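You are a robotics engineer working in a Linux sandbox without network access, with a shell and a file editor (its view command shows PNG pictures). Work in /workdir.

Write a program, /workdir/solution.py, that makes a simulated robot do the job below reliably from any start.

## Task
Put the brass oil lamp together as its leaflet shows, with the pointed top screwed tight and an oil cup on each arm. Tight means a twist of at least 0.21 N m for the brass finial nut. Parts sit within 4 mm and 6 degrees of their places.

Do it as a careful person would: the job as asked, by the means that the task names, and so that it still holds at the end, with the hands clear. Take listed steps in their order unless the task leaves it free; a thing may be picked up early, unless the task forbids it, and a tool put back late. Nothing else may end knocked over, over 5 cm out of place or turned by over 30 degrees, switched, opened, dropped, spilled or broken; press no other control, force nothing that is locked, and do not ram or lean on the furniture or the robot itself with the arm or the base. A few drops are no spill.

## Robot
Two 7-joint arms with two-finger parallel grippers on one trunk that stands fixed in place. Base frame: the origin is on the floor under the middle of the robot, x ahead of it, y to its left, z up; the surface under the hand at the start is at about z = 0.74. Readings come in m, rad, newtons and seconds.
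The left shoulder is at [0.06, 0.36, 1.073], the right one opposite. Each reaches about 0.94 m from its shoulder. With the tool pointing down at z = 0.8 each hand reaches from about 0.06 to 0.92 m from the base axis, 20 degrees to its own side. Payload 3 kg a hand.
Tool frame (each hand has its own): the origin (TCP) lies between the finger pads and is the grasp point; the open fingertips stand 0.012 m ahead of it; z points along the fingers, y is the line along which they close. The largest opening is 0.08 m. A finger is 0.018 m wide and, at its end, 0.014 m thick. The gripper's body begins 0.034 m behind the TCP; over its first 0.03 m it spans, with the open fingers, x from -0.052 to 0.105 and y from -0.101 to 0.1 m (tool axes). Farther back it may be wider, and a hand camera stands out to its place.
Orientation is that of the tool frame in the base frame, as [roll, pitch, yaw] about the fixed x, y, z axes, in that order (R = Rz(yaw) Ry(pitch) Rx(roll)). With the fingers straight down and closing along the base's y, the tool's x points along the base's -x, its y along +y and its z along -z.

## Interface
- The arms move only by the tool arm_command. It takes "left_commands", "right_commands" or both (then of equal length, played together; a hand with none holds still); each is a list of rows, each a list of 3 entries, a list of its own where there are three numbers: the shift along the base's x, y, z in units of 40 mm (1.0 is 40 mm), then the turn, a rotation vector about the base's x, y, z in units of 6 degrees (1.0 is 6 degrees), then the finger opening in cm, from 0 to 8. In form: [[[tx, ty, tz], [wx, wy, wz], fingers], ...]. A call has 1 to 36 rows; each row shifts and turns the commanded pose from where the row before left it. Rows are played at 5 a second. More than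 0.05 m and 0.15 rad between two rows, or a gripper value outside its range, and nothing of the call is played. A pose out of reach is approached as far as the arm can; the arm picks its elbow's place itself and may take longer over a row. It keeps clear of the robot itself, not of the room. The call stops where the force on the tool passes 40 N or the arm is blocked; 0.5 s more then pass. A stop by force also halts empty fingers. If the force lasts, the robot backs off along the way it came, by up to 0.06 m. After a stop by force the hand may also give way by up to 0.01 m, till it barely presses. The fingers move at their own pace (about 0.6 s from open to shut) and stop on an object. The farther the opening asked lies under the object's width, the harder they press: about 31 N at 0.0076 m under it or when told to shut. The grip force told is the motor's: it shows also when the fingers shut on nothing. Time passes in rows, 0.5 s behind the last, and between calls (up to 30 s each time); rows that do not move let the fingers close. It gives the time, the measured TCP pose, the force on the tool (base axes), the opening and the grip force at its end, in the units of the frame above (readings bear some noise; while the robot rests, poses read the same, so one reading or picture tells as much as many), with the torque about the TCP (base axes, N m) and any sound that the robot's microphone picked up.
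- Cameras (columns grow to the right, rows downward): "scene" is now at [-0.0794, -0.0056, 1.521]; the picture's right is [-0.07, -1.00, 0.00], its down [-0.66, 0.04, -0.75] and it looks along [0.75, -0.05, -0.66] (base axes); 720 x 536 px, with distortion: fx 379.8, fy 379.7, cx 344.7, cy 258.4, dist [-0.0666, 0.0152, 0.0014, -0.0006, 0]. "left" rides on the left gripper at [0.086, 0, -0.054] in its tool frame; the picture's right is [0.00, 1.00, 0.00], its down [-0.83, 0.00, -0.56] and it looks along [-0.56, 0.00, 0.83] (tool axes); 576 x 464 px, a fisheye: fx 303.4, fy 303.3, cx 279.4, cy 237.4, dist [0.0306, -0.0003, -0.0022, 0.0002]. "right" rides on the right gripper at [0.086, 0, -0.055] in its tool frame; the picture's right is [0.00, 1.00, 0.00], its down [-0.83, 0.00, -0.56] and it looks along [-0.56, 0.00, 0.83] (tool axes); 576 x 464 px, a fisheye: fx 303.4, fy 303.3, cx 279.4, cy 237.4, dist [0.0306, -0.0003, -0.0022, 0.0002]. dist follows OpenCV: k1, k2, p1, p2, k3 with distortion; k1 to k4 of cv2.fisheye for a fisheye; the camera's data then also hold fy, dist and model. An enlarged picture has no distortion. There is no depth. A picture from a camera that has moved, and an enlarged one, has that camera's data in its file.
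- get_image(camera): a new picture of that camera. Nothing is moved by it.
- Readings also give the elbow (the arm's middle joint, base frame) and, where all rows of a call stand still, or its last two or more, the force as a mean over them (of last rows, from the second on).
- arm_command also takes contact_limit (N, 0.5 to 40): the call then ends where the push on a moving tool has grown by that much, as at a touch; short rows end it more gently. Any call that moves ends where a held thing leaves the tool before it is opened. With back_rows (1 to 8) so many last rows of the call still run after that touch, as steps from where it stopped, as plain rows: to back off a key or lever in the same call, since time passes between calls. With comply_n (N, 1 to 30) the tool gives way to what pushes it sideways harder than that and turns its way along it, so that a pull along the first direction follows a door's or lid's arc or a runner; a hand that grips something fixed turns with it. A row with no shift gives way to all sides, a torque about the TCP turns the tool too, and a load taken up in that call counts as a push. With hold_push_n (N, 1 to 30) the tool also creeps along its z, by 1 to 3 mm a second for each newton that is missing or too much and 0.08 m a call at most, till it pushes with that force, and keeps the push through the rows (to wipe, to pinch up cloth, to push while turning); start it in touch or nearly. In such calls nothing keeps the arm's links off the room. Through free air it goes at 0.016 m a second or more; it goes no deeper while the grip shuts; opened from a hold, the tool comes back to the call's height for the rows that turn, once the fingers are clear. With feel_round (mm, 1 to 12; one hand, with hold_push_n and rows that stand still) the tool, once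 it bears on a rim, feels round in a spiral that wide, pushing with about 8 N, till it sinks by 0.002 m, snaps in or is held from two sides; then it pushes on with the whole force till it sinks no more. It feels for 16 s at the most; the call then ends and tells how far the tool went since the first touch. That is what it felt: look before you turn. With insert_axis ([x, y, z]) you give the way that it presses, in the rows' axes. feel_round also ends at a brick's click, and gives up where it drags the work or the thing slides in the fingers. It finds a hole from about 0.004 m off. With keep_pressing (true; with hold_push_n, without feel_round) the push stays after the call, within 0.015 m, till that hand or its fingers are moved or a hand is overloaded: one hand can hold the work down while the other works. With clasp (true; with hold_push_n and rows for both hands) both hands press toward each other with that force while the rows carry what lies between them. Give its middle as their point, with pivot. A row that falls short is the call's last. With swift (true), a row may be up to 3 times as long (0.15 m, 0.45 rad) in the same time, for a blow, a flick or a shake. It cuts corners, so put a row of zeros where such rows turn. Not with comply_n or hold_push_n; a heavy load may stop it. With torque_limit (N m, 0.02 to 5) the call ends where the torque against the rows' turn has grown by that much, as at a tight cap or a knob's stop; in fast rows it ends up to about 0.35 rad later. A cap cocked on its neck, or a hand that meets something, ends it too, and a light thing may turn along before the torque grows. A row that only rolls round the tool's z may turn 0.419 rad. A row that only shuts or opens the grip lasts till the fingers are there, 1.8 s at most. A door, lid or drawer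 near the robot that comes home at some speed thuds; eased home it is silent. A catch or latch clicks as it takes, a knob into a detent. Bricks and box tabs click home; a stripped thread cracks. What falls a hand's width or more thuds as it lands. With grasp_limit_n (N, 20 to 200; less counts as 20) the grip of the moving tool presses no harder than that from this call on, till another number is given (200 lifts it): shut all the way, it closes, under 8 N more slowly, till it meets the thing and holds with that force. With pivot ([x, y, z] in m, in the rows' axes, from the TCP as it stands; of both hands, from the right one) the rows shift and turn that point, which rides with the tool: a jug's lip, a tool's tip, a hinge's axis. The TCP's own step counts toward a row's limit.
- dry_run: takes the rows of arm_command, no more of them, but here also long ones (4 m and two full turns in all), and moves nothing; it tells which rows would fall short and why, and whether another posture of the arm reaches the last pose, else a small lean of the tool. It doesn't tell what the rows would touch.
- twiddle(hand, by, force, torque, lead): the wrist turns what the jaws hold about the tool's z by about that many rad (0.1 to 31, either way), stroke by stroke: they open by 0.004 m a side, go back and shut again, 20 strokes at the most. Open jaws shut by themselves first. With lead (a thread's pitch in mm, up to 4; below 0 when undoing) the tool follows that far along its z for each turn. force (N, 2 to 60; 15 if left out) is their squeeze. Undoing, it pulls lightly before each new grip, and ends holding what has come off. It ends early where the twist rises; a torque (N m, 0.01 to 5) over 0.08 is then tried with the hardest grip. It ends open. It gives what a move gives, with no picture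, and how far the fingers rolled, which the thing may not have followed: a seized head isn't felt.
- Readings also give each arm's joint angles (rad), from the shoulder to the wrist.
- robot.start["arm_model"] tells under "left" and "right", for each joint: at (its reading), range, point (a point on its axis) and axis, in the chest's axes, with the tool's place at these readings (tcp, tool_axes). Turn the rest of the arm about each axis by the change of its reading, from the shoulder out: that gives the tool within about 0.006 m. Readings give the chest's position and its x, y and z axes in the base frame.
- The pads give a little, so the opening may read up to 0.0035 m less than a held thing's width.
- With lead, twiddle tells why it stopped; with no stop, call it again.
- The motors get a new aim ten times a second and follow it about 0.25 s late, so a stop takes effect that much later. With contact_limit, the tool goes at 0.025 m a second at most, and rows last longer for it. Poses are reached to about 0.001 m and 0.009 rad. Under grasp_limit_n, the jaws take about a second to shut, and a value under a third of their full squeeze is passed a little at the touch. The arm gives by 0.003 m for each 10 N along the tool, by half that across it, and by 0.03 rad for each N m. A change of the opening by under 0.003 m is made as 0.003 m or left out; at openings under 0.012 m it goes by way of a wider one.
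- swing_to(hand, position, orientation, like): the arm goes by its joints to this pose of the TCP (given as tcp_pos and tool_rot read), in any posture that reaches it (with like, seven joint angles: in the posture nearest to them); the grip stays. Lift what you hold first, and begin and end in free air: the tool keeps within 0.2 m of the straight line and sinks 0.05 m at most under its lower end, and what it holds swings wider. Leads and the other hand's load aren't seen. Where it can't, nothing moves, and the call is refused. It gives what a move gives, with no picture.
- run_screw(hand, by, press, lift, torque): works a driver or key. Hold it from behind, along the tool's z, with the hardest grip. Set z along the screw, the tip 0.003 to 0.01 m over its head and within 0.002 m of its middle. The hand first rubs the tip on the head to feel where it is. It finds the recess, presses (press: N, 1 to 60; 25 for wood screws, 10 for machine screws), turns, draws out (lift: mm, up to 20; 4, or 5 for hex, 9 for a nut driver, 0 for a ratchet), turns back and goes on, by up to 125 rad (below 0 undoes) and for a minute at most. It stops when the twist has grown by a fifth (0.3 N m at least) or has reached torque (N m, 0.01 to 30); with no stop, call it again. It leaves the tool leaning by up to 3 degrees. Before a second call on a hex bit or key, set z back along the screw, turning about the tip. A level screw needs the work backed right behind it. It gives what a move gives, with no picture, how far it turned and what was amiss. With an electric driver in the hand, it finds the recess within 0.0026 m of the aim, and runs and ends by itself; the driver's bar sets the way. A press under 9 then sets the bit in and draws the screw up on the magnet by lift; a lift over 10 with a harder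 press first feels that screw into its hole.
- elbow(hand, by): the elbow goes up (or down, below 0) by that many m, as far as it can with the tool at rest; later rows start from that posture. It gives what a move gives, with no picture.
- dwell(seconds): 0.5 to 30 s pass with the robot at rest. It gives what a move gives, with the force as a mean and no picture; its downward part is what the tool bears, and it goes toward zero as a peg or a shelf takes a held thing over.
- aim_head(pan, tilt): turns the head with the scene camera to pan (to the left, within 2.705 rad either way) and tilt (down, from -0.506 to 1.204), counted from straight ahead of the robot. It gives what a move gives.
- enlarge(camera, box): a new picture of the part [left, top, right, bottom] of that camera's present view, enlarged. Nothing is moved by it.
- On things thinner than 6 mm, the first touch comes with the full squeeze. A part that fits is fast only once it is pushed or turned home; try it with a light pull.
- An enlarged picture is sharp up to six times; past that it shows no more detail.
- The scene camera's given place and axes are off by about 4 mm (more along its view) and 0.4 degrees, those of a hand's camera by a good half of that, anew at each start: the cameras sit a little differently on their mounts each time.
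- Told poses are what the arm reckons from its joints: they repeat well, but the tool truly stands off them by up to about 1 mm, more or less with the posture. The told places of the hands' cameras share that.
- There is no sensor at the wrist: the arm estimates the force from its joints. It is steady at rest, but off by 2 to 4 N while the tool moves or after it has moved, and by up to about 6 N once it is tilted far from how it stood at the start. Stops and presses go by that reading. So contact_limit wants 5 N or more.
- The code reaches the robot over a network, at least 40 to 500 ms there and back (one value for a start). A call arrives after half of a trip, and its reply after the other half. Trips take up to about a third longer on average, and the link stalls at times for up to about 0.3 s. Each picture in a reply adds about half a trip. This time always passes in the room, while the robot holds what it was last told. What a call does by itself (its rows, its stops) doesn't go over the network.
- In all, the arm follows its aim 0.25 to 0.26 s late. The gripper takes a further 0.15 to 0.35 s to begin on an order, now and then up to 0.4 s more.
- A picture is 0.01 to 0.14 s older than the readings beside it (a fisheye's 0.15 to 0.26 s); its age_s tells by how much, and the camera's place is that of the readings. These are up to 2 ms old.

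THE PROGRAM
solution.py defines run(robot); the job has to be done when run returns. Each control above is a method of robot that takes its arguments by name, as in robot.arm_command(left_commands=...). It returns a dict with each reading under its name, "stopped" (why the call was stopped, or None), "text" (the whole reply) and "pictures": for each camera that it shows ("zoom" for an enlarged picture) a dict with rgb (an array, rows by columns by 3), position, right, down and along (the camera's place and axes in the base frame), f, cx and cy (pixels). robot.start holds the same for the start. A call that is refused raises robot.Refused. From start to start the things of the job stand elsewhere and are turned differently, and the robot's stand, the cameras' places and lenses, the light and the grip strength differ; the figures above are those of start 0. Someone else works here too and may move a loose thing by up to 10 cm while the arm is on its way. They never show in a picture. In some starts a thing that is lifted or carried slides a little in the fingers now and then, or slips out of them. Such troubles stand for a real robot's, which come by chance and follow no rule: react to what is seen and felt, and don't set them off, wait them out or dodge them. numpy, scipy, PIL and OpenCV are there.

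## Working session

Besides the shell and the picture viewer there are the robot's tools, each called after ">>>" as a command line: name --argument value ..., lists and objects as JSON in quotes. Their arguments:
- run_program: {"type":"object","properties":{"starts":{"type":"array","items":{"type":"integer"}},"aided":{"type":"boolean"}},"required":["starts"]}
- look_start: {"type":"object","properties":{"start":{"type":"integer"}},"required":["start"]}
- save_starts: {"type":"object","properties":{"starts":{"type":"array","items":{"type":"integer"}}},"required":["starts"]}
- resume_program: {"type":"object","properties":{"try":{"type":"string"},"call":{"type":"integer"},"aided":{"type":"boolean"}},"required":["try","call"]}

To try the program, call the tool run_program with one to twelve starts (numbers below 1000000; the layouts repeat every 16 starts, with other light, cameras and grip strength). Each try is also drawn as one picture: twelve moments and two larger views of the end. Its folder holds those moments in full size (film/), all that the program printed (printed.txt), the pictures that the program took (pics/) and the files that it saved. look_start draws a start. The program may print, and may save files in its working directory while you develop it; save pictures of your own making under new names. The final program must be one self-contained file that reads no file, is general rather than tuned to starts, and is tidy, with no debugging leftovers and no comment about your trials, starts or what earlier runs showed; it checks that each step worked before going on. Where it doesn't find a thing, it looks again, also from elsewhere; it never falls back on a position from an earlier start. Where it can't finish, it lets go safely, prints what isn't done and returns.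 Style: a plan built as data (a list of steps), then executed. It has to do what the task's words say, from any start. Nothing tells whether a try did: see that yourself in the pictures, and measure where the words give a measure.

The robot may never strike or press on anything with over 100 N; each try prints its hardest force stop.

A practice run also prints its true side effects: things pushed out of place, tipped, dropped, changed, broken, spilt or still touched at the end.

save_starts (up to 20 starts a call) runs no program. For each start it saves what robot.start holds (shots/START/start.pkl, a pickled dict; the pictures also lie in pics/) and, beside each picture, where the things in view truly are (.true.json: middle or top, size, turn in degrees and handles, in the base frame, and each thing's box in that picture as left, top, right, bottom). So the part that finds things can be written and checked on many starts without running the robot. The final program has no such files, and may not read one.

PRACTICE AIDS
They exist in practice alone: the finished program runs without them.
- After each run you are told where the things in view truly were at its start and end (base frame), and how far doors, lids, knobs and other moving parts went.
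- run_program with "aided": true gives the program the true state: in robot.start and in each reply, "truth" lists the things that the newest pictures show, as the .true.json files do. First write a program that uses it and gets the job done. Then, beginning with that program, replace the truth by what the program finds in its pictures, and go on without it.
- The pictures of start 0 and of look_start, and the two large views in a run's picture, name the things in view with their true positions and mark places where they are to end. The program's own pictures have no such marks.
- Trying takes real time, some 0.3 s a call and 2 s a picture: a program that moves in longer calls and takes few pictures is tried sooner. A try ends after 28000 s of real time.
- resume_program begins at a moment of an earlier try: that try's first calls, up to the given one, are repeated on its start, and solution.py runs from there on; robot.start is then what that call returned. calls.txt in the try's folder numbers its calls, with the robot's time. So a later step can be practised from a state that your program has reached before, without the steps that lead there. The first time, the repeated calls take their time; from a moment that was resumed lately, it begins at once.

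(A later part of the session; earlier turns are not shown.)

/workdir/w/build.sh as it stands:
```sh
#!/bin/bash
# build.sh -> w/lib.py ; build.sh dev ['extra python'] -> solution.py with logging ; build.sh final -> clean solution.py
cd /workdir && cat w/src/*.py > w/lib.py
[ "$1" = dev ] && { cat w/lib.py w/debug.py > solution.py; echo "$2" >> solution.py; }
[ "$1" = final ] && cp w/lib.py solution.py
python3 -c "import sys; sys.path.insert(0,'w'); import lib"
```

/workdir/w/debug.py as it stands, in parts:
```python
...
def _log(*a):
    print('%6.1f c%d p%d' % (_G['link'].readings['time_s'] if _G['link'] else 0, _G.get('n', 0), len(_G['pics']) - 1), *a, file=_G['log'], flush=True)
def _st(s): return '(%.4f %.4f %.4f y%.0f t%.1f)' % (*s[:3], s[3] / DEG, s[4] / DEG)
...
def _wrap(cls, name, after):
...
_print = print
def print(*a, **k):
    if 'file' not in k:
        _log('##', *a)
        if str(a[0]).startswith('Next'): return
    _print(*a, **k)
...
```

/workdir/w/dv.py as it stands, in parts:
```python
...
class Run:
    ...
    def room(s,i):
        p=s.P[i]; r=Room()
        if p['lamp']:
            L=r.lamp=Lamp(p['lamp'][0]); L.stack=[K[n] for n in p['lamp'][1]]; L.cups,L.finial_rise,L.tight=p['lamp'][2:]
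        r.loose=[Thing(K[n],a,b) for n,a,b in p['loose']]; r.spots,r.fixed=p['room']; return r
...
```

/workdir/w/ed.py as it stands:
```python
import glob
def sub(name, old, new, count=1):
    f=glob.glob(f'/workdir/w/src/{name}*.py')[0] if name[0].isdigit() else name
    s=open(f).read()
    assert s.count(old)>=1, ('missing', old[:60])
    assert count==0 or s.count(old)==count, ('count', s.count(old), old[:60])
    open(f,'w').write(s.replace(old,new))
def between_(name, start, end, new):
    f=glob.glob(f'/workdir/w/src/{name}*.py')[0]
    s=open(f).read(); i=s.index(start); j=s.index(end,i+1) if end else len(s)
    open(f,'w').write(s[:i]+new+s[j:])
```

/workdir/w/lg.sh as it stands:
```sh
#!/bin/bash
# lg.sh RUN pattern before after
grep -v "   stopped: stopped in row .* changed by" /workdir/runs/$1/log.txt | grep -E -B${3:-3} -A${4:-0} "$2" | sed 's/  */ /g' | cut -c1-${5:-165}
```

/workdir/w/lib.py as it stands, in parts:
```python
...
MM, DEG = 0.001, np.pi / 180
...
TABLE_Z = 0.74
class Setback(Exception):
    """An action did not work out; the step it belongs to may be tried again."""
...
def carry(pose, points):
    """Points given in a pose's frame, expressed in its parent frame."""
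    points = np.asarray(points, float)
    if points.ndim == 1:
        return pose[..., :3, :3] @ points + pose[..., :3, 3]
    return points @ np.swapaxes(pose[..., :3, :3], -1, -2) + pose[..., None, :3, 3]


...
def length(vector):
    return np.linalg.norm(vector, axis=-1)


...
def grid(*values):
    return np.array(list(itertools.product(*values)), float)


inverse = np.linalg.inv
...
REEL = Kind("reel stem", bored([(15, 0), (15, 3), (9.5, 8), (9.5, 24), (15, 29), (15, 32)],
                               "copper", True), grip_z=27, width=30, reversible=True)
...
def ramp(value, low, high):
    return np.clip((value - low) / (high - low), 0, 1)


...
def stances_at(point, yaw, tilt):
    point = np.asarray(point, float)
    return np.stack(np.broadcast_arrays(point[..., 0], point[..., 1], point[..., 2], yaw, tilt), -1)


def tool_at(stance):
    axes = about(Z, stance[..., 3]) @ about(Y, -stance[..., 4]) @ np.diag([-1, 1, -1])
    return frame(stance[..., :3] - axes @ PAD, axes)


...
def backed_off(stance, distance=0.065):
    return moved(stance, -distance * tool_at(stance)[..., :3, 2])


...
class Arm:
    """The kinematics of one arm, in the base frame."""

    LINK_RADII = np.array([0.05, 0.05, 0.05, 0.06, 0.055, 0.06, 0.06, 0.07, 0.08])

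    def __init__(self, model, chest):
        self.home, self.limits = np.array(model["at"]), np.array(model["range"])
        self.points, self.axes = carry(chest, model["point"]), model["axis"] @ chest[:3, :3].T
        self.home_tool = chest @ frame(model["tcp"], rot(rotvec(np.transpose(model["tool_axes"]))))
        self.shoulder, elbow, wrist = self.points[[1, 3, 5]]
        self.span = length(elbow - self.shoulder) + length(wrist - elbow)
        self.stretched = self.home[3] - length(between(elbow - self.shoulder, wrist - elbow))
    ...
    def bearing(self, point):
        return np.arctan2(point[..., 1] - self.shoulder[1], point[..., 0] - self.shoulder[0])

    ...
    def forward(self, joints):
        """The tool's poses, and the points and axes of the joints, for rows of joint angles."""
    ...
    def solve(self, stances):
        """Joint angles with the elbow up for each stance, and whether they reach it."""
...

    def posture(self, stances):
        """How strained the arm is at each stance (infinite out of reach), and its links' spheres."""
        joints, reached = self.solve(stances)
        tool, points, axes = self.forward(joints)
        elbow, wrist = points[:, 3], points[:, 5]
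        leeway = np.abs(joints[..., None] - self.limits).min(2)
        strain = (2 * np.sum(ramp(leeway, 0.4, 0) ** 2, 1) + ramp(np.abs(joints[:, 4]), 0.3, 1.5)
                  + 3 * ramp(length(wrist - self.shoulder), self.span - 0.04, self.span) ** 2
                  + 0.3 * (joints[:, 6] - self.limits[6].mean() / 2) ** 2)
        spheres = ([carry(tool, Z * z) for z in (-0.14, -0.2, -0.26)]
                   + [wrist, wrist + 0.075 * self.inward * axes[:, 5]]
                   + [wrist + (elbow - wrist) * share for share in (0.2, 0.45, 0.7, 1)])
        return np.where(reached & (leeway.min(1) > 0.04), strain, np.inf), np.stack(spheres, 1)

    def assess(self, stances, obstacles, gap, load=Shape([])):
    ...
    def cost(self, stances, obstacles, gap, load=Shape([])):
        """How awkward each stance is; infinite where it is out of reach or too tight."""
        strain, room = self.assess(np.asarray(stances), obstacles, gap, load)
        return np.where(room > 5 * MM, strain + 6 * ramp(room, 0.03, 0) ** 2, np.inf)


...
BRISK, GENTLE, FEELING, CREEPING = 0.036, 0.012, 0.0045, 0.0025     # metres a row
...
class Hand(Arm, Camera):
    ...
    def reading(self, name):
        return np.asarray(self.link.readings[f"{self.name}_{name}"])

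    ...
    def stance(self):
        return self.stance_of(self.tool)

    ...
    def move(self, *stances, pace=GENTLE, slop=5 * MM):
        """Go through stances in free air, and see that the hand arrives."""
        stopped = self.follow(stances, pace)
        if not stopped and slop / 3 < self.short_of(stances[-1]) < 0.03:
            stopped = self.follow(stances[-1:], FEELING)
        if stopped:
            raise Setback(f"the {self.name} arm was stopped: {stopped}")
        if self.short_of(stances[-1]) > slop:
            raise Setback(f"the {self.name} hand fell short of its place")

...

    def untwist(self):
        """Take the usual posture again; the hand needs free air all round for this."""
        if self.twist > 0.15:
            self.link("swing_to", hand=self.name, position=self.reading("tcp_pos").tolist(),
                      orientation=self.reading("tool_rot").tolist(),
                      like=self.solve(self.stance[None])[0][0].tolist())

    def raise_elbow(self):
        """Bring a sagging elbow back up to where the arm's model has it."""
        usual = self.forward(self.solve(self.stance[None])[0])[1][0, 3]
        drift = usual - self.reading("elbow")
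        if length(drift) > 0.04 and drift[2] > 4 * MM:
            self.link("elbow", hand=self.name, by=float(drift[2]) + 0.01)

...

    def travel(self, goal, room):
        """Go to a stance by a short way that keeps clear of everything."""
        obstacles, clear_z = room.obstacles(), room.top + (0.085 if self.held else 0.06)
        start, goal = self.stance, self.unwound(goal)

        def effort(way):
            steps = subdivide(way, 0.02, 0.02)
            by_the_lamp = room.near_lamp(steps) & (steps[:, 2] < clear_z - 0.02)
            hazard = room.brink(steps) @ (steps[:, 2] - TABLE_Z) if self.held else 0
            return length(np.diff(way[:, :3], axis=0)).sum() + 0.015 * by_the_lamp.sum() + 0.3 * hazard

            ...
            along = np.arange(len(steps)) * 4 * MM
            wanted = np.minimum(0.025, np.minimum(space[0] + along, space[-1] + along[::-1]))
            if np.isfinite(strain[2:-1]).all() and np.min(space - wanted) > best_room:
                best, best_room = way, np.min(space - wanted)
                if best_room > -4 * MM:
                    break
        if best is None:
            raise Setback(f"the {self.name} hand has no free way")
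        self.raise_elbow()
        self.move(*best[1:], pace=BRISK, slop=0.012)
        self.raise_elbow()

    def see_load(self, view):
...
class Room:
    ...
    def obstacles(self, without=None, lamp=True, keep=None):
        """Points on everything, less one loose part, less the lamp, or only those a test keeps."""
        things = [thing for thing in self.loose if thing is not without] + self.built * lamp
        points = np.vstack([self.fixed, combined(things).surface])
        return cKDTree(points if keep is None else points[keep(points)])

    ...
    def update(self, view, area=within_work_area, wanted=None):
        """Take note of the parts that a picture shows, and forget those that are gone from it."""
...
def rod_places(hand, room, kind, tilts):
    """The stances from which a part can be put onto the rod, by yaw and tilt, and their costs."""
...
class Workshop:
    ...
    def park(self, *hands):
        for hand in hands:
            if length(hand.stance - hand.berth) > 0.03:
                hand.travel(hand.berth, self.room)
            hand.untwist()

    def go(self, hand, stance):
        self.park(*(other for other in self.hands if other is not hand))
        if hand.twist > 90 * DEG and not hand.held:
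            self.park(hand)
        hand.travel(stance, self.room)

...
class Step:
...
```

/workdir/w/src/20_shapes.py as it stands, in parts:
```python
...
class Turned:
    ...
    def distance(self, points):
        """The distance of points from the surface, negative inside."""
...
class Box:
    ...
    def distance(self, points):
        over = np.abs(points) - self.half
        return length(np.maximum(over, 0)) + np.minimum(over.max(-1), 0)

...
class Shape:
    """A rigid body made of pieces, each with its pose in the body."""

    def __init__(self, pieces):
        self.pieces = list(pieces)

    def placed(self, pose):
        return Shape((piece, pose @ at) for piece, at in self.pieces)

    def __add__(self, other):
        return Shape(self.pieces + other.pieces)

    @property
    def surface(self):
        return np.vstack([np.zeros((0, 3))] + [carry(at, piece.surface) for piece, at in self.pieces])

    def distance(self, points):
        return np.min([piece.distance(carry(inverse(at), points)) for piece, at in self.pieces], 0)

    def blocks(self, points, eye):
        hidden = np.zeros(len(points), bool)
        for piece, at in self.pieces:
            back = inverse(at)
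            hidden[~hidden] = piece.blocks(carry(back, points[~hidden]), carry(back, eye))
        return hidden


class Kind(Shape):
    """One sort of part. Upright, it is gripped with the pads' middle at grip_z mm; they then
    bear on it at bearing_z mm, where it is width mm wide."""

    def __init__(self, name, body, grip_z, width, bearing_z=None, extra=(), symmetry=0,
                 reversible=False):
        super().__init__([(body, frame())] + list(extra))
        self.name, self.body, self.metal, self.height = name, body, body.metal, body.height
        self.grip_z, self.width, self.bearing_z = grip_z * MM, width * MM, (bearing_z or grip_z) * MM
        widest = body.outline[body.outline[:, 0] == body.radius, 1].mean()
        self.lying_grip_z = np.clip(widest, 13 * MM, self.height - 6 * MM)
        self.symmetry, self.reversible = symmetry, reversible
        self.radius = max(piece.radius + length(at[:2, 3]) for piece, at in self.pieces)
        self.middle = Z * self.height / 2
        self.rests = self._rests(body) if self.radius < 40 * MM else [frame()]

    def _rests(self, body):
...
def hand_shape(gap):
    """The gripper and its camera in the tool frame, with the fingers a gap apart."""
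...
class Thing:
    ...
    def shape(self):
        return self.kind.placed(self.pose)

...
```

```bash
cd /workdir; cp -r w/src w/src_bak33; grep -n "class Setback" -A3 w/src/*.py; cd w; python3 - <<'E'
from ed import *
sub('40','''    def posture(self, stances):
        """How strained the arm is at each stance (infinite out of reach), and its links' spheres."""
        joints, reached = self.solve(stances)
        tool, points, axes = self.forward(joints)
        elbow, wrist = points[:, 3], points[:, 5]
        leeway = np.abs(joints[..., None] - self.limits).min(2)
        strain = (2 * np.sum(ramp(leeway, 0.4, 0) ** 2, 1) + ramp(np.abs(joints[:, 4]), 0.3, 1.5)
                  + 3 * ramp(length(wrist - self.shoulder), self.span - 0.04, self.span) ** 2
                  + 0.3 * (joints[:, 6] - self.limits[6].mean() / 2) ** 2)
        spheres = ([carry(tool, Z * z) for z in (-0.14, -0.2, -0.26)]
                   + [wrist, wrist + 0.075 * self.inward * axes[:, 5]]
                   + [wrist + (elbow - wrist) * share for share in (0.2, 0.45, 0.7, 1)])
        return np.where(reached & (leeway.min(1) > 0.04), strain, np.inf), np.stack(spheres, 1)
''','''    def links(self, joints):
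        """The centres of the spheres that stand for the arm's links, the wrist's first."""
        tool, points, axes = self.forward(joints)
        elbow, wrist = points[:, 3], points[:, 5]
        return np.stack([wrist, wrist + 0.075 * self.inward * axes[:, 5]]
                        + [wrist + (elbow - wrist) * share for share in (0.2, 0.45, 0.7, 1)]
                        + [carry(tool, Z * z) for z in (-0.14, -0.2, -0.26)], 1)

    def posture(self, stances):
        """How strained the arm is at each stance (infinite out of reach), and its links' spheres."""
        joints, reached = self.solve(stances)
        spheres, leeway = self.links(joints), np.abs(joints[..., None] - self.limits).min(2)
        strain = (2 * np.sum(ramp(leeway, 0.4, 0) ** 2, 1) + ramp(np.abs(joints[:, 4]), 0.3, 1.5)
                  + 3 * ramp(length(spheres[:, 0] - self.shoulder), self.span - 0.04, self.span) ** 2
                  + 0.3 * (joints[:, 6] - self.limits[6].mean() / 2) ** 2)
        return np.where(reached & (leeway.min(1) > 0.04), strain, np.inf), spheres
''')
sub('40','LINK_RADII = np.array([0.05, 0.05, 0.05, 0.06, 0.055, 0.06, 0.06, 0.07, 0.08])','LINK_RADII = np.array([0.06, 0.055, 0.06, 0.06, 0.07, 0.08, 0.05, 0.05, 0.05])')
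sub('50','''raise Setback(f"the {self.name} hand fell short of its place")''','''raise FallenShort(f"the {self.name} hand fell short of its place")''')
between_('50','    def untwist(self):','    def raise_elbow','''    @property
    def wrist_over(self):
        """Whether the wrist has turned over on passing its straight position."""
        roll, bend = self.reading("joint angles")[4:6]
        return bend < 0 and abs(roll) > 80 * DEG

    def swing(self, stance):
        """Go by the joints to the usual posture for a stance."""
        tool = tool_at(stance)
        self.link("swing_to", hand=self.name, position=tool[:3, 3].tolist(),
                  orientation=Rotation.from_matrix(tool[:3, :3]).as_euler("xyz").tolist(),
                  like=self.solve(stance[None])[0][0].tolist())

    def swing_up(self, obstacles):
        """Take the usual posture again higher up, if a swing there keeps clear of everything."""
        shape, (x, y, z, yaw, _) = hand_shape(self.gap) + self.load, self.stance
        goals = stances_at([x, y, z] + grid([0, -0.1], [0, -0.1, 0.1], [0.12, 0.2]), yaw, 0)

        def leeway(goal):
            joints = np.linspace(self.reading("joint angles"), self.solve(goal[None])[0][0], 13)
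            tools = self.forward(joints)[0]
            space = np.min([shape.distance(carry(inverse(tools), obstacles.data)).min(1),
                            carry(tools, shape.surface)[..., 2].min(1) - TABLE_Z,
                            np.min(obstacles.query(self.links(joints))[0] - self.LINK_RADII, 1)], 0)
            return np.min((space - np.minimum(0.04, space[0] + np.arange(13) * 4 * MM))[1:])

        goal = max(goals[np.isfinite(self.posture(goals)[0])], key=leeway, default=None)
        if goal is not None and leeway(goal) > -4 * MM:
            self.swing(goal)

''')
sub('50','''    def travel(self, goal, room):
        """Go to a stance by a short way that keeps clear of everything."""
''','''    def free_way(self, goal, room):
        """A short way to a stance that keeps clear of everything."""
''')
sub('50','''        self.raise_elbow()
        self.move(*best[1:], pace=BRISK, slop=0.012)
        self.raise_elbow()
''','''        return best[1:]

    def travel(self, goal, room):
        """Go to a stance, unwinding the arm if its joints come to their ends."""
        self.raise_elbow()
        if self.wrist_over:
            self.swing_up(room.obstacles())
        try:
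            self.move(*self.free_way(goal, room), pace=BRISK, slop=0.012)
        except FallenShort:
            self.swing_up(room.obstacles())
            self.move(*self.free_way(goal, room), pace=BRISK, slop=0.012)
        self.raise_elbow()
''')
sub('80','''            hand.untwist()
''','''            if hand.twist > 0.15:
                hand.swing(hand.berth)
''')
E
grep -n "class Setback" -A3 src/10*; grep -n "def distance" -A12 src/20_shapes.py | head -50
```

```text
w/src/10_geometry.py:24:class Setback(Exception):
w/src/10_geometry.py-25-    """An action did not work out; the step it belongs to may be tried again."""
w/src/10_geometry.py-26-
w/src/10_geometry.py-27-
24:class Setback(Exception):
25-    """An action did not work out; the step it belongs to may be tried again."""
26-
27-
44:    def distance(self, points):
45-        """The distance of points from the surface, negative inside."""
46-        column = np.hypot(points[..., 0], points[..., 1]) / self.CELL + 0.5
47-        row = (points[..., 2] - self.corner[1]) / self.CELL + 0.5
48-        inner_row = np.clip(row, 0, self.field.shape[0] - 1)
49-        inner_column = np.minimum(column, self.field.shape[1] - 1)
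50-        beyond = np.hypot(row - inner_row, column - inner_column) * self.CELL
51-        return self.field[inner_row.astype(int), inner_column.astype(int)] + beyond
52-
53-    def blocks(self, points, eye):
54-        """Whether the solid stands between each point and the eye."""
55-        start, way = points[:, None], (eye - points)[:, None]
56-        outward, upward = self.normals.T
--
98:    def distance(self, points):
99-        over = np.abs(points) - self.half
100-        return length(np.maximum(over, 0)) + np.minimum(over.max(-1), 0)
101-
102-    def blocks(self, points, eye):
103-        shares = (self.half * [[[1]], [[-1]]] - points) / (eye - points + 1e-12)
104-        lens = 1 - 15 * MM / length(eye - points)
105-        return np.maximum(shares.min(0).max(1), 0) < np.minimum(shares.max(0).min(1), lens)
106-
107-
108-class Shape:
109-    """A rigid body made of pieces, each with its pose in the body."""
110-
--
124:    def distance(self, points):
125-        return np.min([piece.distance(carry(inverse(at), points)) for piece, at in self.pieces], 0)
126-
127-    def blocks(self, points, eye):
128-        hidden = np.zeros(len(points), bool)
129-        for piece, at in self.pieces:
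130-            back = inverse(at)
131-            hidden[~hidden] = piece.blocks(carry(back, points[~hidden]), carry(back, eye))
132-        return hidden
133-
134-
135-class Kind(Shape):
136-    """One sort of part. Upright, it is gripped with the pads' middle at grip_z mm; they then
```

```bash
cd /workdir/w; python3 - <<'E'
from ed import *
sub('10','''may be tried again."""
''','''may be tried again."""


class FallenShort(Setback):
    """An arm could not follow its rows to their end."""
''')
E
cat > stress.py <<'E'

TROUBLES=(Setback,)
def _stress(shop):
    rng=np.random.default_rng(int(shop.link.readings['left_tcp_pos'][0]*1e4)); room=shop.room; C=Counter()
    for n in ('swing_up','swing'):
        _wrap(Hand,n,lambda r,h,*a,n=n:(C.update([n]),_log('DID',n,_st(h.stance))))
    for i in range(70):
        h=shop.hands[(i//7)%2]
        if i%2 and h.distance(room.lamp.place)<.8:
            S,c=rod_places(h,room,REEL,np.array([16,24,32,36])*DEG); S=S.reshape(-1,5)[np.argsort(c.ravel())[rng.integers(8)]]
        else:
            while True:
                p=room.spots[rng.integers(len(room.spots))]
                back=rng.random()<.3
                S=backed_off(stances_at(p+Z*.025,h.bearing(p)+(np.pi+rng.normal(0,.5) if back else rng.normal(0,.25)),rng.choice([-48,-40] if back else [24,32,36])*DEG))
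                if h.distance(p)<.66 and h.cost([S,backed_off(S,-.03)],room.obstacles(),.05).max()<4: break
        h.opening=.05
        try: shop.go(h,S); C['ok']+=1
        except Setback as e: print('Setback',e); C['fail']+=1
    _print(dict(C)); shop.inspected=True
PLAN=[PLAN[0],Step('stress',_stress,lambda s:s.inspected)]
E
cd ..; w/build.sh dev "$(cat w/stress.py)"; grep "##" runs/026_start201/log.txt | cut -c14-100 | sed 's/.*## //' | sort | uniq -c | sort -rn | head -4
```

```text
      4 Next: put the drip dish on the rod.
      3 Setback: no grasp of the drip dish suits its place.
      2 Setback: dropped.
      2 Next: put the bell collar on the rod.
```

>>> run_program --starts '[2,9]' --aided true

```text
start 2: the program ran to its end; ended at 524 s after 142 calls; force stops 0; side effects: none; picture: runs/035_start2/film.png
truly, at the start (base frame, m): brass lamp foot middle [0.793, -0.156, 0.859], turned 135.0 degrees; brass bell collar middle [0.413, 0.009, 0.753], turned 126.0 degrees; brass drip dish middle [0.747, 0.081, 0.753], turned 55.0 degrees; brass vase stem middle [0.502, -0.103, 0.765], turned 166.0 degrees; copper ball bead middle [0.628, -0.185, 0.753], turned -16.0 degrees; five-armed brass bracket middle [0.918, -0.284, 0.752], turned 64.0 degrees; copper reel stem middle [0.604, -0.086, 0.756], turned 130.0 degrees; brass oil cup middle [0.78, -0.426, 0.755], turned -119.0 degrees; brass oil cup middle [0.686, -0.365, 0.755], turned 15.0 degrees; brass oil cup middle [0.814, -0.361, 0.758], turned -135.0 degrees; brass oil cup middle [0.648, -0.298, 0.755], turned -70.0 degrees; brass oil cup middle [0.838, -0.481, 0.755], turned 16.0 degrees; brass finial nut middle [0.638, 0.232, 0.752], turned 135.0 degrees
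truly, at the end (base frame, m): brass lamp foot middle [0.793, -0.156, 0.859], turned 135.0 degrees; brass bell collar middle [0.413, 0.009, 0.753], turned 126.0 degrees; brass drip dish middle [0.747, 0.081, 0.753], turned 55.0 degrees; brass vase stem middle [0.502, -0.103, 0.765], turned 166.0 degrees; copper ball bead middle [0.628, -0.185, 0.753], turned -16.0 degrees; five-armed brass bracket middle [0.918, -0.284, 0.752], turned 64.0 degrees; copper reel stem middle [0.66, -0.104, 0.756], turned 135.0 degrees; brass oil cup middle [0.78, -0.426, 0.755], turned -119.0 degrees; brass oil cup middle [0.686, -0.365, 0.755], turned 15.0 degrees; brass oil cup middle [0.814, -0.361, 0.758], turned -135.0 degrees; brass oil cup middle [0.648, -0.298, 0.755], turned -70.0 degrees; brass oil cup middle [0.838, -0.481, 0.755], turned 16.0 degrees; brass finial nut middle [0.638, 0.232, 0.752], turned 135.0 degrees; drilled cup rail middle [0.814, -0.361, 0.747], turned -45.0 degrees; oil lamp leaflet middle [1.073, -0.048, 0.873], turned -27.0 degrees
{'ok': 70, 'swing': 11, 'swing_up': 4}
The lamp is assembled.

start 9: the program ran to its end; ended at 506 s after 137 calls; force stops 0; side effects: none; picture: runs/035_start9/film.png
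truly, at the start (base frame, m): brass lamp foot middle [0.748, 0.014, 0.859], turned -1.0 degrees; brass bell collar middle [0.671, 0.266, 0.753], turned -14.0 degrees; brass drip dish middle [0.787, 0.207, 0.753], turned 168.0 degrees; brass vase stem middle [0.59, 0.161, 0.765], turned -1.0 degrees; copper ball bead middle [0.946, 0.388, 0.753], turned 162.0 degrees; five-armed brass bracket middle [0.747, -0.25, 0.752], turned -179.0 degrees; copper reel stem middle [0.684, 0.396, 0.756], turned -152.0 degrees; brass oil cup middle [0.559, -0.191, 0.755], turned -80.0 degrees; brass oil cup middle [0.574, 0.097, 0.755], turned -78.0 degrees; brass oil cup middle [0.551, -0.275, 0.755], turned 167.0 degrees; brass oil cup middle [0.776, -0.116, 0.755], turned 27.0 degrees; brass oil cup middle [0.697, -0.119, 0.755], turned 110.0 degrees; brass finial nut middle [0.741, 0.317, 0.752], turned 128.0 degrees; drilled cup rail middle [0.62, -0.131, 0.747], turned -90.0 degrees
truly, at the end (base frame, m): brass lamp foot middle [0.748, 0.014, 0.859], turned -1.0 degrees; brass bell collar middle [0.671, 0.266, 0.753], turned -14.0 degrees; brass drip dish middle [0.787, 0.207, 0.753], turned 168.0 degrees; brass vase stem middle [0.59, 0.161, 0.765], turned -1.0 degrees; copper ball bead middle [0.946, 0.388, 0.753], turned 162.0 degrees; five-armed brass bracket middle [0.747, -0.25, 0.752], turned -179.0 degrees; copper reel stem middle [0.684, 0.396, 0.756], turned -152.0 degrees; brass oil cup middle [0.559, -0.191, 0.755], turned -80.0 degrees; brass oil cup middle [0.574, 0.097, 0.755], turned -78.0 degrees; brass oil cup middle [0.551, -0.275, 0.755], turned 167.0 degrees; brass oil cup middle [0.776, -0.116, 0.755], turned 27.0 degrees; brass oil cup middle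 [0.697, -0.119, 0.755], turned 110.0 degrees; brass finial nut middle [0.741, 0.317, 0.752], turned 128.0 degrees; drilled cup rail middle [0.62, -0.131, 0.747], turned -90.0 degrees; oil lamp leaflet middle [1.047, -0.139, 0.873], turned -75.0 degrees
{'ok': 70, 'swing': 7, 'swing_up': 1}
The lamp is assembled.
```

```bash
cd /workdir; for r in 035_start2 035_start9; do w/lg.sh $r 'DID swing_up' 5 1 190 | grep -v "DID swing "; done; grep -c "out of reach.*joint" runs/035*/log.txt
```

```text
 31.6 c11 p2 move l (0.4995 -0.0836 0.8174 y-69 t36.0) off [-0. -0. -0.2] F [ 0.5 0.1 -0.7] gap 0.05 q [ 0.2 0.7 0.3 2.1 -1. -0.2 0.3]
 34.4 c12 p2 TXT left hand out of reach, approached as far as the arm can: row 8 (row 8: joint 6 at its end (1 is at the shoulder); short by 0.007 m and 0.0 rad)
 34.4 c12 p2 move l (0.3422 0.0666 0.8190 y-73 t36.1) off [ 27.6 -25.7 1.4] F [ 1.9 -1.1 -1. ] gap 0.05 q [-0.4 0.6 1. 2.9 0.1 -0.6 -1. ]
 38.4 c13 p2 SWING_TO left [ 0.8 -0.9 0. 3. 0. 1.1 -0.5]
 38.4 c13 p2 DID swing_up (0.2422 0.1665 1.0193 y-73 t0.2)
 45.7 c14 p2 move l (0.3141 0.0927 0.8175 y-73 t35.7) off [-0.5 0.4 -0.1] F [ 1.8 0.1 -0.1] gap 0.05 q [ 0.7 0.1 0.1 2.7 2.4 0.4 -2.8]
--
 140.0 c41 p2 move l (0.4541 0.0209 0.8239 y-36 t24.3) off [-0. -0.4 -0.5] F [1.4 0.2 0.6] gap 0.05 q [-0.2 0.5 0.8 2.3 -1.7 0.3 1.4]
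 141.7 c42 p2 ELBOW left 0.034152033553433096 [ 0.4 0.4 0.1 2.3 -1.7 -0. 1.6]
 142.7 c43 p2 ELBOW left 0.0151789223831602 [ 0.4 0.4 0.1 2.3 -1.7 -0. 1.6]
 146.7 c44 p2 SWING_TO left [ 0.8 0.2 0.1 2. -0. 1. 0.2]
 146.7 c44 p2 DID swing_up (0.4544 -0.0790 1.0241 y-36 t0.2)
 151.6 c45 p2 move l (0.4066 -0.0324 0.8181 y-79 t35.6) off [ 0.3 -0.7 0.5] F [ 1.4 -1.7 0. ] gap 0.05 q [-0.2 0.7 1. 2.5 0.4 -0.3 -1.3]
--
 222.6 c63 p2 move r (0.3602 -0.5594 1.0810 y-30 t-0.1) off [0.2 0.6 1. ] F [ 1.5 1.7 -0.7] gap 0.05 q [-0.5 -0.6 -0. 2.6 -0. 1.1 -0. ]
 228.3 c64 p2 move l (0.5280 0.2578 0.8254 y-33 t24.0) off [-0.4 0.1 1. ] F [ 1.1 1.3 -0.6] gap 0.05 q [ 0.2 0.3 0.1 2.4 1.7 0.1 -1.9]
 230.9 c65 p2 move l (0.5590 0.0739 0.8195 y-32 t31.8) off [ 0.2 -0.1 -0.7] F [0. 1.3 0.4] gap 0.05 q [ 0.7 0.5 -0.1 2. 2.3 -0. -2.2]
 235.7 c66 p2 SWING_TO left [ 0.4 -0.3 0. 2.5 0. 0.9 -0.1]
 235.7 c66 p2 DID swing_up (0.4592 0.1741 1.0195 y-32 t0.1)
 241.4 c67 p2 move l (0.6589 0.3374 0.8150 y-172 t-40.2) off [-0.2 -0.1 0.2] F [1. 0.9 0.8] gap 0.05 q [ 0. 0.6 -0. 2. -2.5 0.1 -0.5]
--
 440.9 c122 p2 ELBOW left 0.02576881363577143 [ 1.2 0.5 -0.5 2.3 -1. 0.6 -0.8]
 442.0 c123 p2 ELBOW left 0.01585697127758933 [ 1.1 0.5 -0.4 2.3 -1.1 0.6 -0.8]
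 446.9 c124 p2 move l (0.5536 0.0121 0.8175 y-54 t35.9) off [ 0.3 0.3 -0.1] F [ 0.9 0. -1.5] gap 0.05 q [-0.1 0.8 0.8 2.3 0.7 -0.3 -1.3]
 448.5 c125 p2 ELBOW left 0.028604687144549328 [-0. 0.7 0.6 2.3 0.2 -0.3 -0.8]
 456.1 c126 p2 move l (0.5466 0.1443 0.8145 y-246 t-40.1) off [ 0.2 0.3 -0.3] F [ 1.2 1.1 -0.1] gap 0.05 q [-0.6 0.9 0.8 2. -2.6 -0.2 -1.8]
 456.1 c126 p2 DID swing_up (0.5466 0.1443 0.8145 y-246 t-40.1)
 464.3 c127 p2 move l (0.3142 0.0893 0.8205 y-71 t32.0) off [-0.3 0.9 0.3] F [ 1.2 -0.4 -1.3] gap 0.05 q [-1. 1. 1.2 2.8 -2.3 0.4 0.9]
 264.5 c79 p2 ELBOW right 0.01657228800214238 [ 0.2 0.7 0.4 1.3 -0.4 0.9 0.5]
 265.4 c80 p2 ELBOW right 0.016285672021566715 [ 0.3 0.7 0.3 1.3 -0.4 0.9 0.4]
 271.6 c81 p2 move r (0.5825 -0.6018 0.8197 y-15 t32.1) off [-0.6 -0.3 -0.5] F [ 0.6 -0.2 -0.3] gap 0.0499 q [-0.6 0.5 0.1 2.4 -0.3 -0.3 0. ]
 277.1 c82 p2 move r (0.7481 0.0144 1.0176 y15 t16.0) off [-0.2 0.9 -0.4] F [-1. -0.3 -0.7] gap 0.0499 q [ 0.2 0.7 0.4 1.3 -0.4 0.9 0.4]
 286.6 c84 p2 move r (0.6474 -0.5660 0.8081 y203 t-48.2) off [ 0.5 0.1 -0.4] F [-1.4 -0.8 0.7] gap 0.0499 q [-1.2 1.1 0.7 1.7 -2.4 -0.3 -2. ]
 286.6 c84 p2 DID swing_up (0.6474 -0.5660 0.8081 y203 t-48.2)
 294.4 c85 p2 move r (0.7491 0.0136 1.0191 y0 t16.2) off [0.8 0.1 1.1] F [-1.6 -0.9 -0.6] gap 0.0499 q [ 0.1 0.7 0.6 1.3 -0.6 1. 0.8]
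runs/035_start2/log.txt:1
runs/035_start9/log.txt:0
```

```bash
cd /workdir/w; python3 - <<'E'
from ed import *
sub('50','''        shape, (x, y, z, yaw, _) = hand_shape(self.gap) + self.load, self.stance
        goals = stances_at([x, y, z] + grid([0, -0.1], [0, -0.1, 0.1], [0.12, 0.2]), yaw, 0)
''','''        shape, start = hand_shape(self.gap) + self.load, self.stance
        goals = stances_at(start[:3] + grid([0, -0.1], [0, -0.1, 0.1], [0.12, 0.2]),
                           [[start[3]], [(start[3] + self.bearing(start)) / 2]], 0)
''')
E
cd ..; w/build.sh dev 'TROUBLES=(Setback,)'
```

```text
(no output)
```

>>> run_program --starts '[5010,5015,5009,5017]' --aided true

```text
start 5010: the program ran to its end; ended at 860 s after 304 calls; force stops 0; side effects: none; picture: runs/036_start5010/film.png
truly, at the start (base frame, m): brass lamp foot middle [0.793, -0.156, 0.859], turned 135.0 degrees; brass bell collar middle [0.413, 0.009, 0.753], turned 126.0 degrees; brass drip dish middle [0.747, 0.081, 0.753], turned 55.0 degrees; brass vase stem middle [0.502, -0.103, 0.765], turned 166.0 degrees; copper ball bead middle [0.628, -0.185, 0.753], turned -16.0 degrees; five-armed brass bracket middle [0.918, -0.284, 0.752], turned 64.0 degrees; copper reel stem middle [0.604, -0.086, 0.756], turned 130.0 degrees; brass oil cup middle [0.78, -0.426, 0.755], turned -119.0 degrees; brass oil cup middle [0.686, -0.365, 0.755], turned 15.0 degrees; brass oil cup middle [0.814, -0.361, 0.758], turned -135.0 degrees; brass oil cup middle [0.648, -0.298, 0.755], turned -70.0 degrees; brass oil cup middle [0.838, -0.481, 0.755], turned 16.0 degrees; brass finial nut middle [0.638, 0.232, 0.752], turned 135.0 degrees; drilled cup rail middle [0.814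, -0.361, 0.747], turned -45.0 degrees
truly, at the end (base frame, m): brass lamp foot middle [0.712, -0.133, 0.859], turned 139.0 degrees; brass bell collar middle [0.712, -0.132, 0.795], turned 117.0 degrees; brass drip dish middle [0.712, -0.132, 0.821], turned 72.0 degrees; brass vase stem middle [0.711, -0.132, 0.859], turned 157.0 degrees; copper ball bead middle [0.711, -0.132, 0.897], turned -39.0 degrees; five-armed brass bracket middle [0.707, -0.127, 0.922], turned 40.0 degrees; copper reel stem middle [0.712, -0.132, 0.95], turned 98.0 degrees; brass oil cup middle [0.716, -0.194, 0.926], turned 136.0 degrees; brass oil cup middle [0.745, -0.08, 0.926], turned -44.0 degrees; brass oil cup middle [0.672, -0.085, 0.926], turned -165.0 degrees; brass oil cup middle [0.771, -0.148, 0.926], turned -100.0 degrees; brass oil cup middle [0.654, -0.155, 0.926], turned 30.0 degrees; brass finial nut middle [0.712, -0.133, 0.992], turned 99.0 degrees
The lamp is assembled.

start 5015: the program ran to its end; ended at 976 s after 332 calls; force stops 0; side effects: none; picture: runs/036_start5015/film.png
truly, at the start (base frame, m): brass lamp foot middle [0.753, 0.054, 0.859], turned -160.0 degrees; brass bell collar middle [0.798, 0.427, 0.753], turned 60.0 degrees; brass drip dish middle [0.701, 0.231, 0.753], turned -100.0 degrees; brass vase stem middle [0.586, 0.304, 0.765], turned -73.0 degrees; copper ball bead middle [0.587, 0.111, 0.753], turned 86.0 degrees; five-armed brass bracket middle [0.817, -0.154, 0.752], turned -91.0 degrees; copper reel stem middle [0.707, 0.38, 0.756], turned 132.0 degrees; brass oil cup middle [0.557, -0.031, 0.755], turned -179.0 degrees; brass oil cup middle [0.551, -0.197, 0.755], turned 24.0 degrees; brass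 oil cup middle [0.643, -0.404, 0.755], turned -172.0 degrees; brass oil cup middle [0.623, -0.202, 0.758], turned 180.0 degrees; brass oil cup middle [0.792, -0.331, 0.755], turned 168.0 degrees; brass finial nut middle [0.943, 0.28, 0.752], turned 78.0 degrees; drilled cup rail middle [0.623, -0.13, 0.747], turned -90.0 degrees
truly, at the end (base frame, m): brass lamp foot middle [0.699, 0.106, 0.859], turned -165.0 degrees; brass drip dish middle [0.699, 0.105, 0.821], turned -162.0 degrees; brass vase stem middle [0.699, 0.107, 0.859], turned -83.0 degrees; copper ball bead middle [0.699, 0.106, 0.897], turned 85.0 degrees; five-armed brass bracket middle [0.705, 0.107, 0.922], turned -83.0 degrees; copper reel stem middle [0.699, 0.106, 0.95], turned 95.0 degrees; brass oil cup middle [0.761, 0.114, 0.926], turned 151.0 degrees; brass oil cup middle [0.711, 0.167, 0.926], turned 85.0 degrees; brass oil cup middle [0.645, 0.135, 0.926], turned -81.0 degrees; brass oil cup middle [0.726, 0.05, 0.926], turned -165.0 degrees; brass oil cup middle [0.654, 0.064, 0.926], turned -162.0 degrees; brass finial nut middle [0.699, 0.106, 0.992], turned 31.0 degrees
The lamp is assembled.

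start 5009: the program ran to its end; ended at 970 s after 347 calls; force stops 0; side effects: none; picture: runs/036_start5009/film.png
truly, at the start (base frame, m): brass lamp foot middle [0.765, -0.045, 0.859], turned 180.0 degrees; brass bell collar middle [0.656, 0.246, 0.753], turned 101.0 degrees; brass drip dish middle [0.708, 0.106, 0.753], turned 173.0 degrees; brass vase stem middle [0.681, 0.317, 0.765], turned 48.0 degrees; copper ball bead middle [0.669, 0.005, 0.753], turned -92.0 degrees; five-armed brass bracket middle [0.837, -0.305, 0.752], turned -174.0 degrees; copper reel stem middle [0.875, 0.041, 0.756], turned -26.0 degrees; brass oil cup middle [0.573, 0.028, 0.755], turned -89.0 degrees; brass oil cup middle [0.725, -0.171, 0.755], turned -155.0 degrees; brass oil cup middle [0.721, -0.318, 0.755], turned 79.0 degrees; brass oil cup middle [0.546, -0.199, 0.755], turned -120.0 degrees; brass oil cup middle [0.628, -0.459, 0.755], turned -153.0 degrees; brass finial nut middle [0.82, 0.222, 0.752], turned 78.0 degrees; drilled cup rail middle [0.62, -0.231, 0.747], turned -90.0 degrees
truly, at the end (base frame, m): brass lamp foot middle [0.688, 0.027, 0.859], turned 176.0 degrees; brass bell collar middle [0.688, 0.028, 0.795], turned 72.0 degrees; brass drip dish middle [0.688, 0.027, 0.821], turned 141.0 degrees; brass vase stem middle [0.687, 0.028, 0.859], turned 48.0 degrees; copper ball bead middle [0.688, 0.027, 0.897], turned -71.0 degrees; five-armed brass bracket middle [0.693, 0.023, 0.922], turned -132.0 degrees; copper reel stem middle [0.688, 0.027, 0.95], turned -15.0 degrees; brass oil cup middle [0.735, -0.015, 0.926], turned -14.0 degrees; brass oil cup middle [0.675, 0.087, 0.926], turned -110.0 degrees; brass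 oil cup middle [0.663, -0.03, 0.926], turned 154.0 degrees; brass oil cup middle [0.741, 0.059, 0.926], turned -105.0 degrees; brass oil cup middle [0.627, 0.033, 0.926], turned -78.0 degrees; brass finial nut middle [0.688, 0.027, 0.992], turned -32.0 degrees
The lamp is assembled.

start 5017: the program ran to its end; ended at 983 s after 370 calls; force stops 0; side effects: none; picture: runs/036_start5017/film.png
truly, at the start (base frame, m): brass lamp foot middle [0.748, 0.014, 0.859], turned -1.0 degrees; brass bell collar middle [0.671, 0.266, 0.753], turned -14.0 degrees; brass drip dish middle [0.787, 0.207, 0.753], turned 168.0 degrees; brass vase stem middle [0.59, 0.161, 0.765], turned -1.0 degrees; copper ball bead middle [0.946, 0.388, 0.753], turned 162.0 degrees; five-armed brass bracket middle [0.747, -0.25, 0.752], turned -179.0 degrees; copper reel stem middle [0.684, 0.396, 0.756], turned -152.0 degrees; brass oil cup middle [0.559, -0.191, 0.755], turned -80.0 degrees; brass oil cup middle [0.574, 0.097, 0.755], turned -78.0 degrees; brass oil cup middle [0.551, -0.275, 0.755], turned 167.0 degrees; brass oil cup middle [0.776, -0.116, 0.755], turned 27.0 degrees; brass oil cup middle [0.697, -0.119, 0.755], turned 110.0 degrees; brass finial nut middle [0.741, 0.317, 0.752], turned 128.0 degrees; drilled cup rail middle [0.62, -0.131, 0.747], turned -90.0 degrees
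truly, at the end (base frame, m): brass lamp foot middle [0.712, 0.122, 0.859], turned 2.0 degrees; brass drip dish middle [0.712, 0.122, 0.821], turned 161.0 degrees; brass vase stem middle [0.712, 0.123, 0.859], turned 7.0 degrees; copper ball bead middle [0.713, 0.122, 0.897], turned 31.0 degrees; five-armed brass bracket middle [0.717, 0.118, 0.922], turned -143.0 degrees; copper reel stem middle [0.713, 0.123, 0.95], turned 174.0 degrees; brass oil cup middle [0.771, 0.143, 0.926], turned -92.0 degrees; brass oil cup middle [0.751, 0.073, 0.926], turned -45.0 degrees; brass oil cup middle [0.653, 0.141, 0.926], turned -177.0 degrees; brass oil cup middle [0.677, 0.071, 0.926], turned 42.0 degrees; brass oil cup middle [0.711, 0.185, 0.926], turned 38.0 degrees; brass finial nut middle [0.712, 0.122, 0.992], turned 143.0 degrees
Setback: the oil cup slipped out of the fingers.
The lamp is assembled.
```

```bash
cd /workdir; for r in runs/036*; do echo $r; grep -c SWING_TO $r/log.txt; grep "out of reach.*joint" $r/log.txt | cut -c1-200; grep twist_held $r/log.txt | awk '{printf "%.2f ", $NF}'; echo; done; w/lg.sh 036_start5010 'load bell' 1 3 170 | head -8
```

```text
runs/036_start5009
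6
0.51 0.31 
runs/036_start5010
5
0.40 0.53 
runs/036_start5015
6
0.36 0.29 
runs/036_start5017
8
0.09 0.44 0.47 
 40.5 c15 p3 move r (0.4375 0.0257 0.8162 y60 t24.0) off [-0. 0.3 1.2] F [ 0.7 1. -1.7] gap 0.0241
 40.5 c16 p4 load bell collar sup 0.95 padin [ 2.5 3.7 27.2] uptilt 24.1 ERR [ 0.1 -0.1 0. ] tt 0
 44.3 c17 p4 move r (0.7219 -0.1306 1.0279 y45 t24.2) off [-0.2 -0.8 -2.1] F [ 1. 0.2 -2.3] gap 0.0241 q [ 0.6 0.4 -0.3 1.8 0.5 0.6 -0.8]
 45.1 c19 p5 sight True [ 0.793 -0.157 0.74 ] yaw 0.0 sup 0.79 ERR [ 0. -0.6 -0. ] tt 0
 45.1 c19 p5 load bell collar sup 0.83 padin [ 2.6 3.6 26.6] uptilt 24.1 ERR [-0.7 -0.2 0.4] tt 0
 45.1 c19 p5 bearing -0.1
 48.9 c20 p5 move r (0.8212 -0.2291 1.0312 y45 t24.3) off [ 0.1 -0.3 1.2] F [ 0.1 0.9 -0.7] gap 0.0241
 49.7 c22 p6 load bell collar sup 0.76 padin [ 2.5 3.6 27. ] uptilt 24.0 ERR [-0.2 0.2 0.6] tt 0
```

View /workdir/runs/036_start5010/film.png

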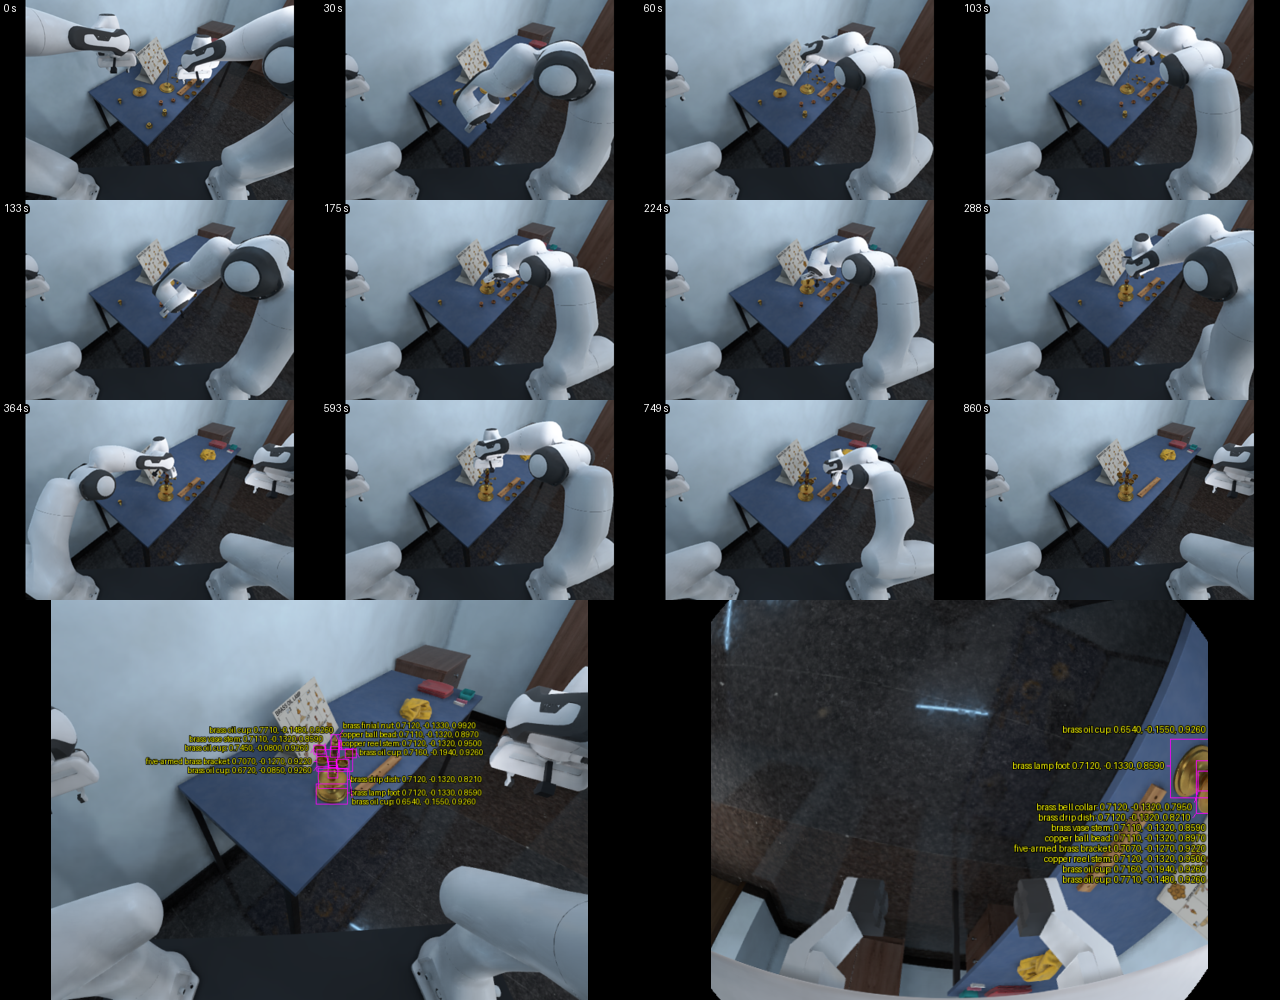

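```bash
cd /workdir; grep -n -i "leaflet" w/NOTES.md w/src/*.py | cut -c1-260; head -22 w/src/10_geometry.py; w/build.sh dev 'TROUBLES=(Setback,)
Hand.wrist_over=property(lambda h: bool(h.held) and h.stance[2]<.87)
_wrap(Hand,"swing_up",lambda r,h,*a:_log("DID swing_up",_st(h.stance)))'
```

```text
w/src/10_geometry.py:1:"""Assemble the brass oil lamp as its leaflet shows.
"""Assemble the brass oil lamp as its leaflet shows.

The job is the list PLAN at the end of this file. Things are found by fitting their turned
shapes to the pictures; grasps and paths are chosen with a model of the arms and the room.
"""
import itertools
from collections import Counter
from contextlib import suppress
from copy import copy
from dataclasses import dataclass
from typing import Callable

import cv2
import numpy as np
from scipy.spatial import ConvexHull, cKDTree
from scipy.spatial.distance import cdist
from scipy.spatial.transform import Rotation

MM, DEG = 0.001, np.pi / 180
X, Y, Z = np.eye(3)
TABLE_Z = 0.74
```

>>> run_program --starts '[12]' --aided true

```text
start 12: the program ran to its end; ended at 99 s after 33 calls; force stops 0; side effects: lamp bell is still touched; picture: runs/037_start12/film.png
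truly, at the start (base frame, m): brass lamp foot middle [0.735, -0.005, 0.859], turned 179.0 degrees; brass bell collar middle [0.591, 0.066, 0.753], turned -140.0 degrees; brass drip dish middle [0.819, 0.167, 0.753], turned 89.0 degrees; brass vase stem middle [0.623, 0.162, 0.765], turned -149.0 degrees; copper ball bead middle [0.868, 0.274, 0.753], turned 55.0 degrees; five-armed brass bracket middle [0.757, -0.261, 0.752], turned -34.0 degrees; copper reel stem middle [0.729, 0.211, 0.756], turned 88.0 degrees; brass oil cup middle [0.712, 0.108, 0.755], turned 96.0 degrees; brass oil cup middle [0.542, -0.264, 0.755], turned 167.0 degrees; brass oil cup middle [0.553, -0.2, 0.755], turned -175.0 degrees; brass oil cup middle [0.616, -0.24, 0.758], turned 180.0 degrees; brass oil cup middle [0.846, -0.067, 0.755], turned -8.0 degrees; brass finial nut middle [0.551, 0.226, 0.752], turned -169.0 degrees; drilled cup rail middle [0.617, -0.168, 0.747], turned -90.0 degrees
truly, at the end (base frame, m): brass lamp foot middle [0.735, -0.005, 0.859], turned 179.0 degrees; brass bell collar middle [0.615, 0.064, 0.801], turned -142.0 degrees; brass drip dish middle [0.819, 0.167, 0.753], turned 89.0 degrees; brass vase stem middle [0.623, 0.162, 0.765], turned -149.0 degrees; copper ball bead middle [0.868, 0.274, 0.753], turned 55.0 degrees; five-armed brass bracket middle [0.757, -0.261, 0.752], turned -34.0 degrees; copper reel stem middle [0.729, 0.211, 0.756], turned 88.0 degrees; brass oil cup middle [0.712, 0.108, 0.755], turned 96.0 degrees; brass oil cup middle [0.542, -0.264, 0.755], turned 167.0 degrees; brass oil cup middle [0.553, -0.2, 0.755], turned -175.0 degrees; brass oil cup middle [0.616, -0.24, 0.758], turned 180.0 degrees; brass oil cup middle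 [0.846, -0.067, 0.755], turned -8.0 degrees; brass finial nut middle [0.551, 0.226, 0.752], turned -169.0 degrees; drilled cup rail middle [0.617, -0.168, 0.747], turned -90.0 degrees; oil lamp leaflet middle [1.005, -0.124, 0.873], turned -89.0 degrees
Setback: the bell collar slipped out of the fingers.
_on_rod
    self.go(hand, first)
    ~~~~~~~^^^^^^^^^^^^^
  File "solution.py", line 1605, in go
    hand.travel(stance, self.room)
    ~~~~~~~~~~~^^^^^^^^^^^^^^^^^^^
  File "solution.py", line 1164, in travel
    self.swing_up(room.obstacles())
    ~~~~~~~~~~~~~^^^^^^^^^^^^^^^^^^
  File "solution.py", line 2185, in g
    try: r = f(*a, **k)
             ~^^^^^^^^^
  File "solution.py", line 1094, in swing_up
    goal = max(goals[np.isfinite(self.posture(goals)[0])], key=leeway, default=None)
                                 ~~~~~~~~~~~~^^^^^^^
  File "solution.py", line 882, in posture
    joints, reached = self.solve(stances)
                      ~~~~~~~~~~^^^^^^^^^
  File "solution.py", line 860, in solve
    error = np.c_[goal[:, :3, 3] - tool[:, :3, 3],
                  ~~~~~~~~~~~~~~~^~~~~~~~~~~~~~~~
ValueError: operands could not be broadcast together with shapes (2,3,4) (2,3)
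```

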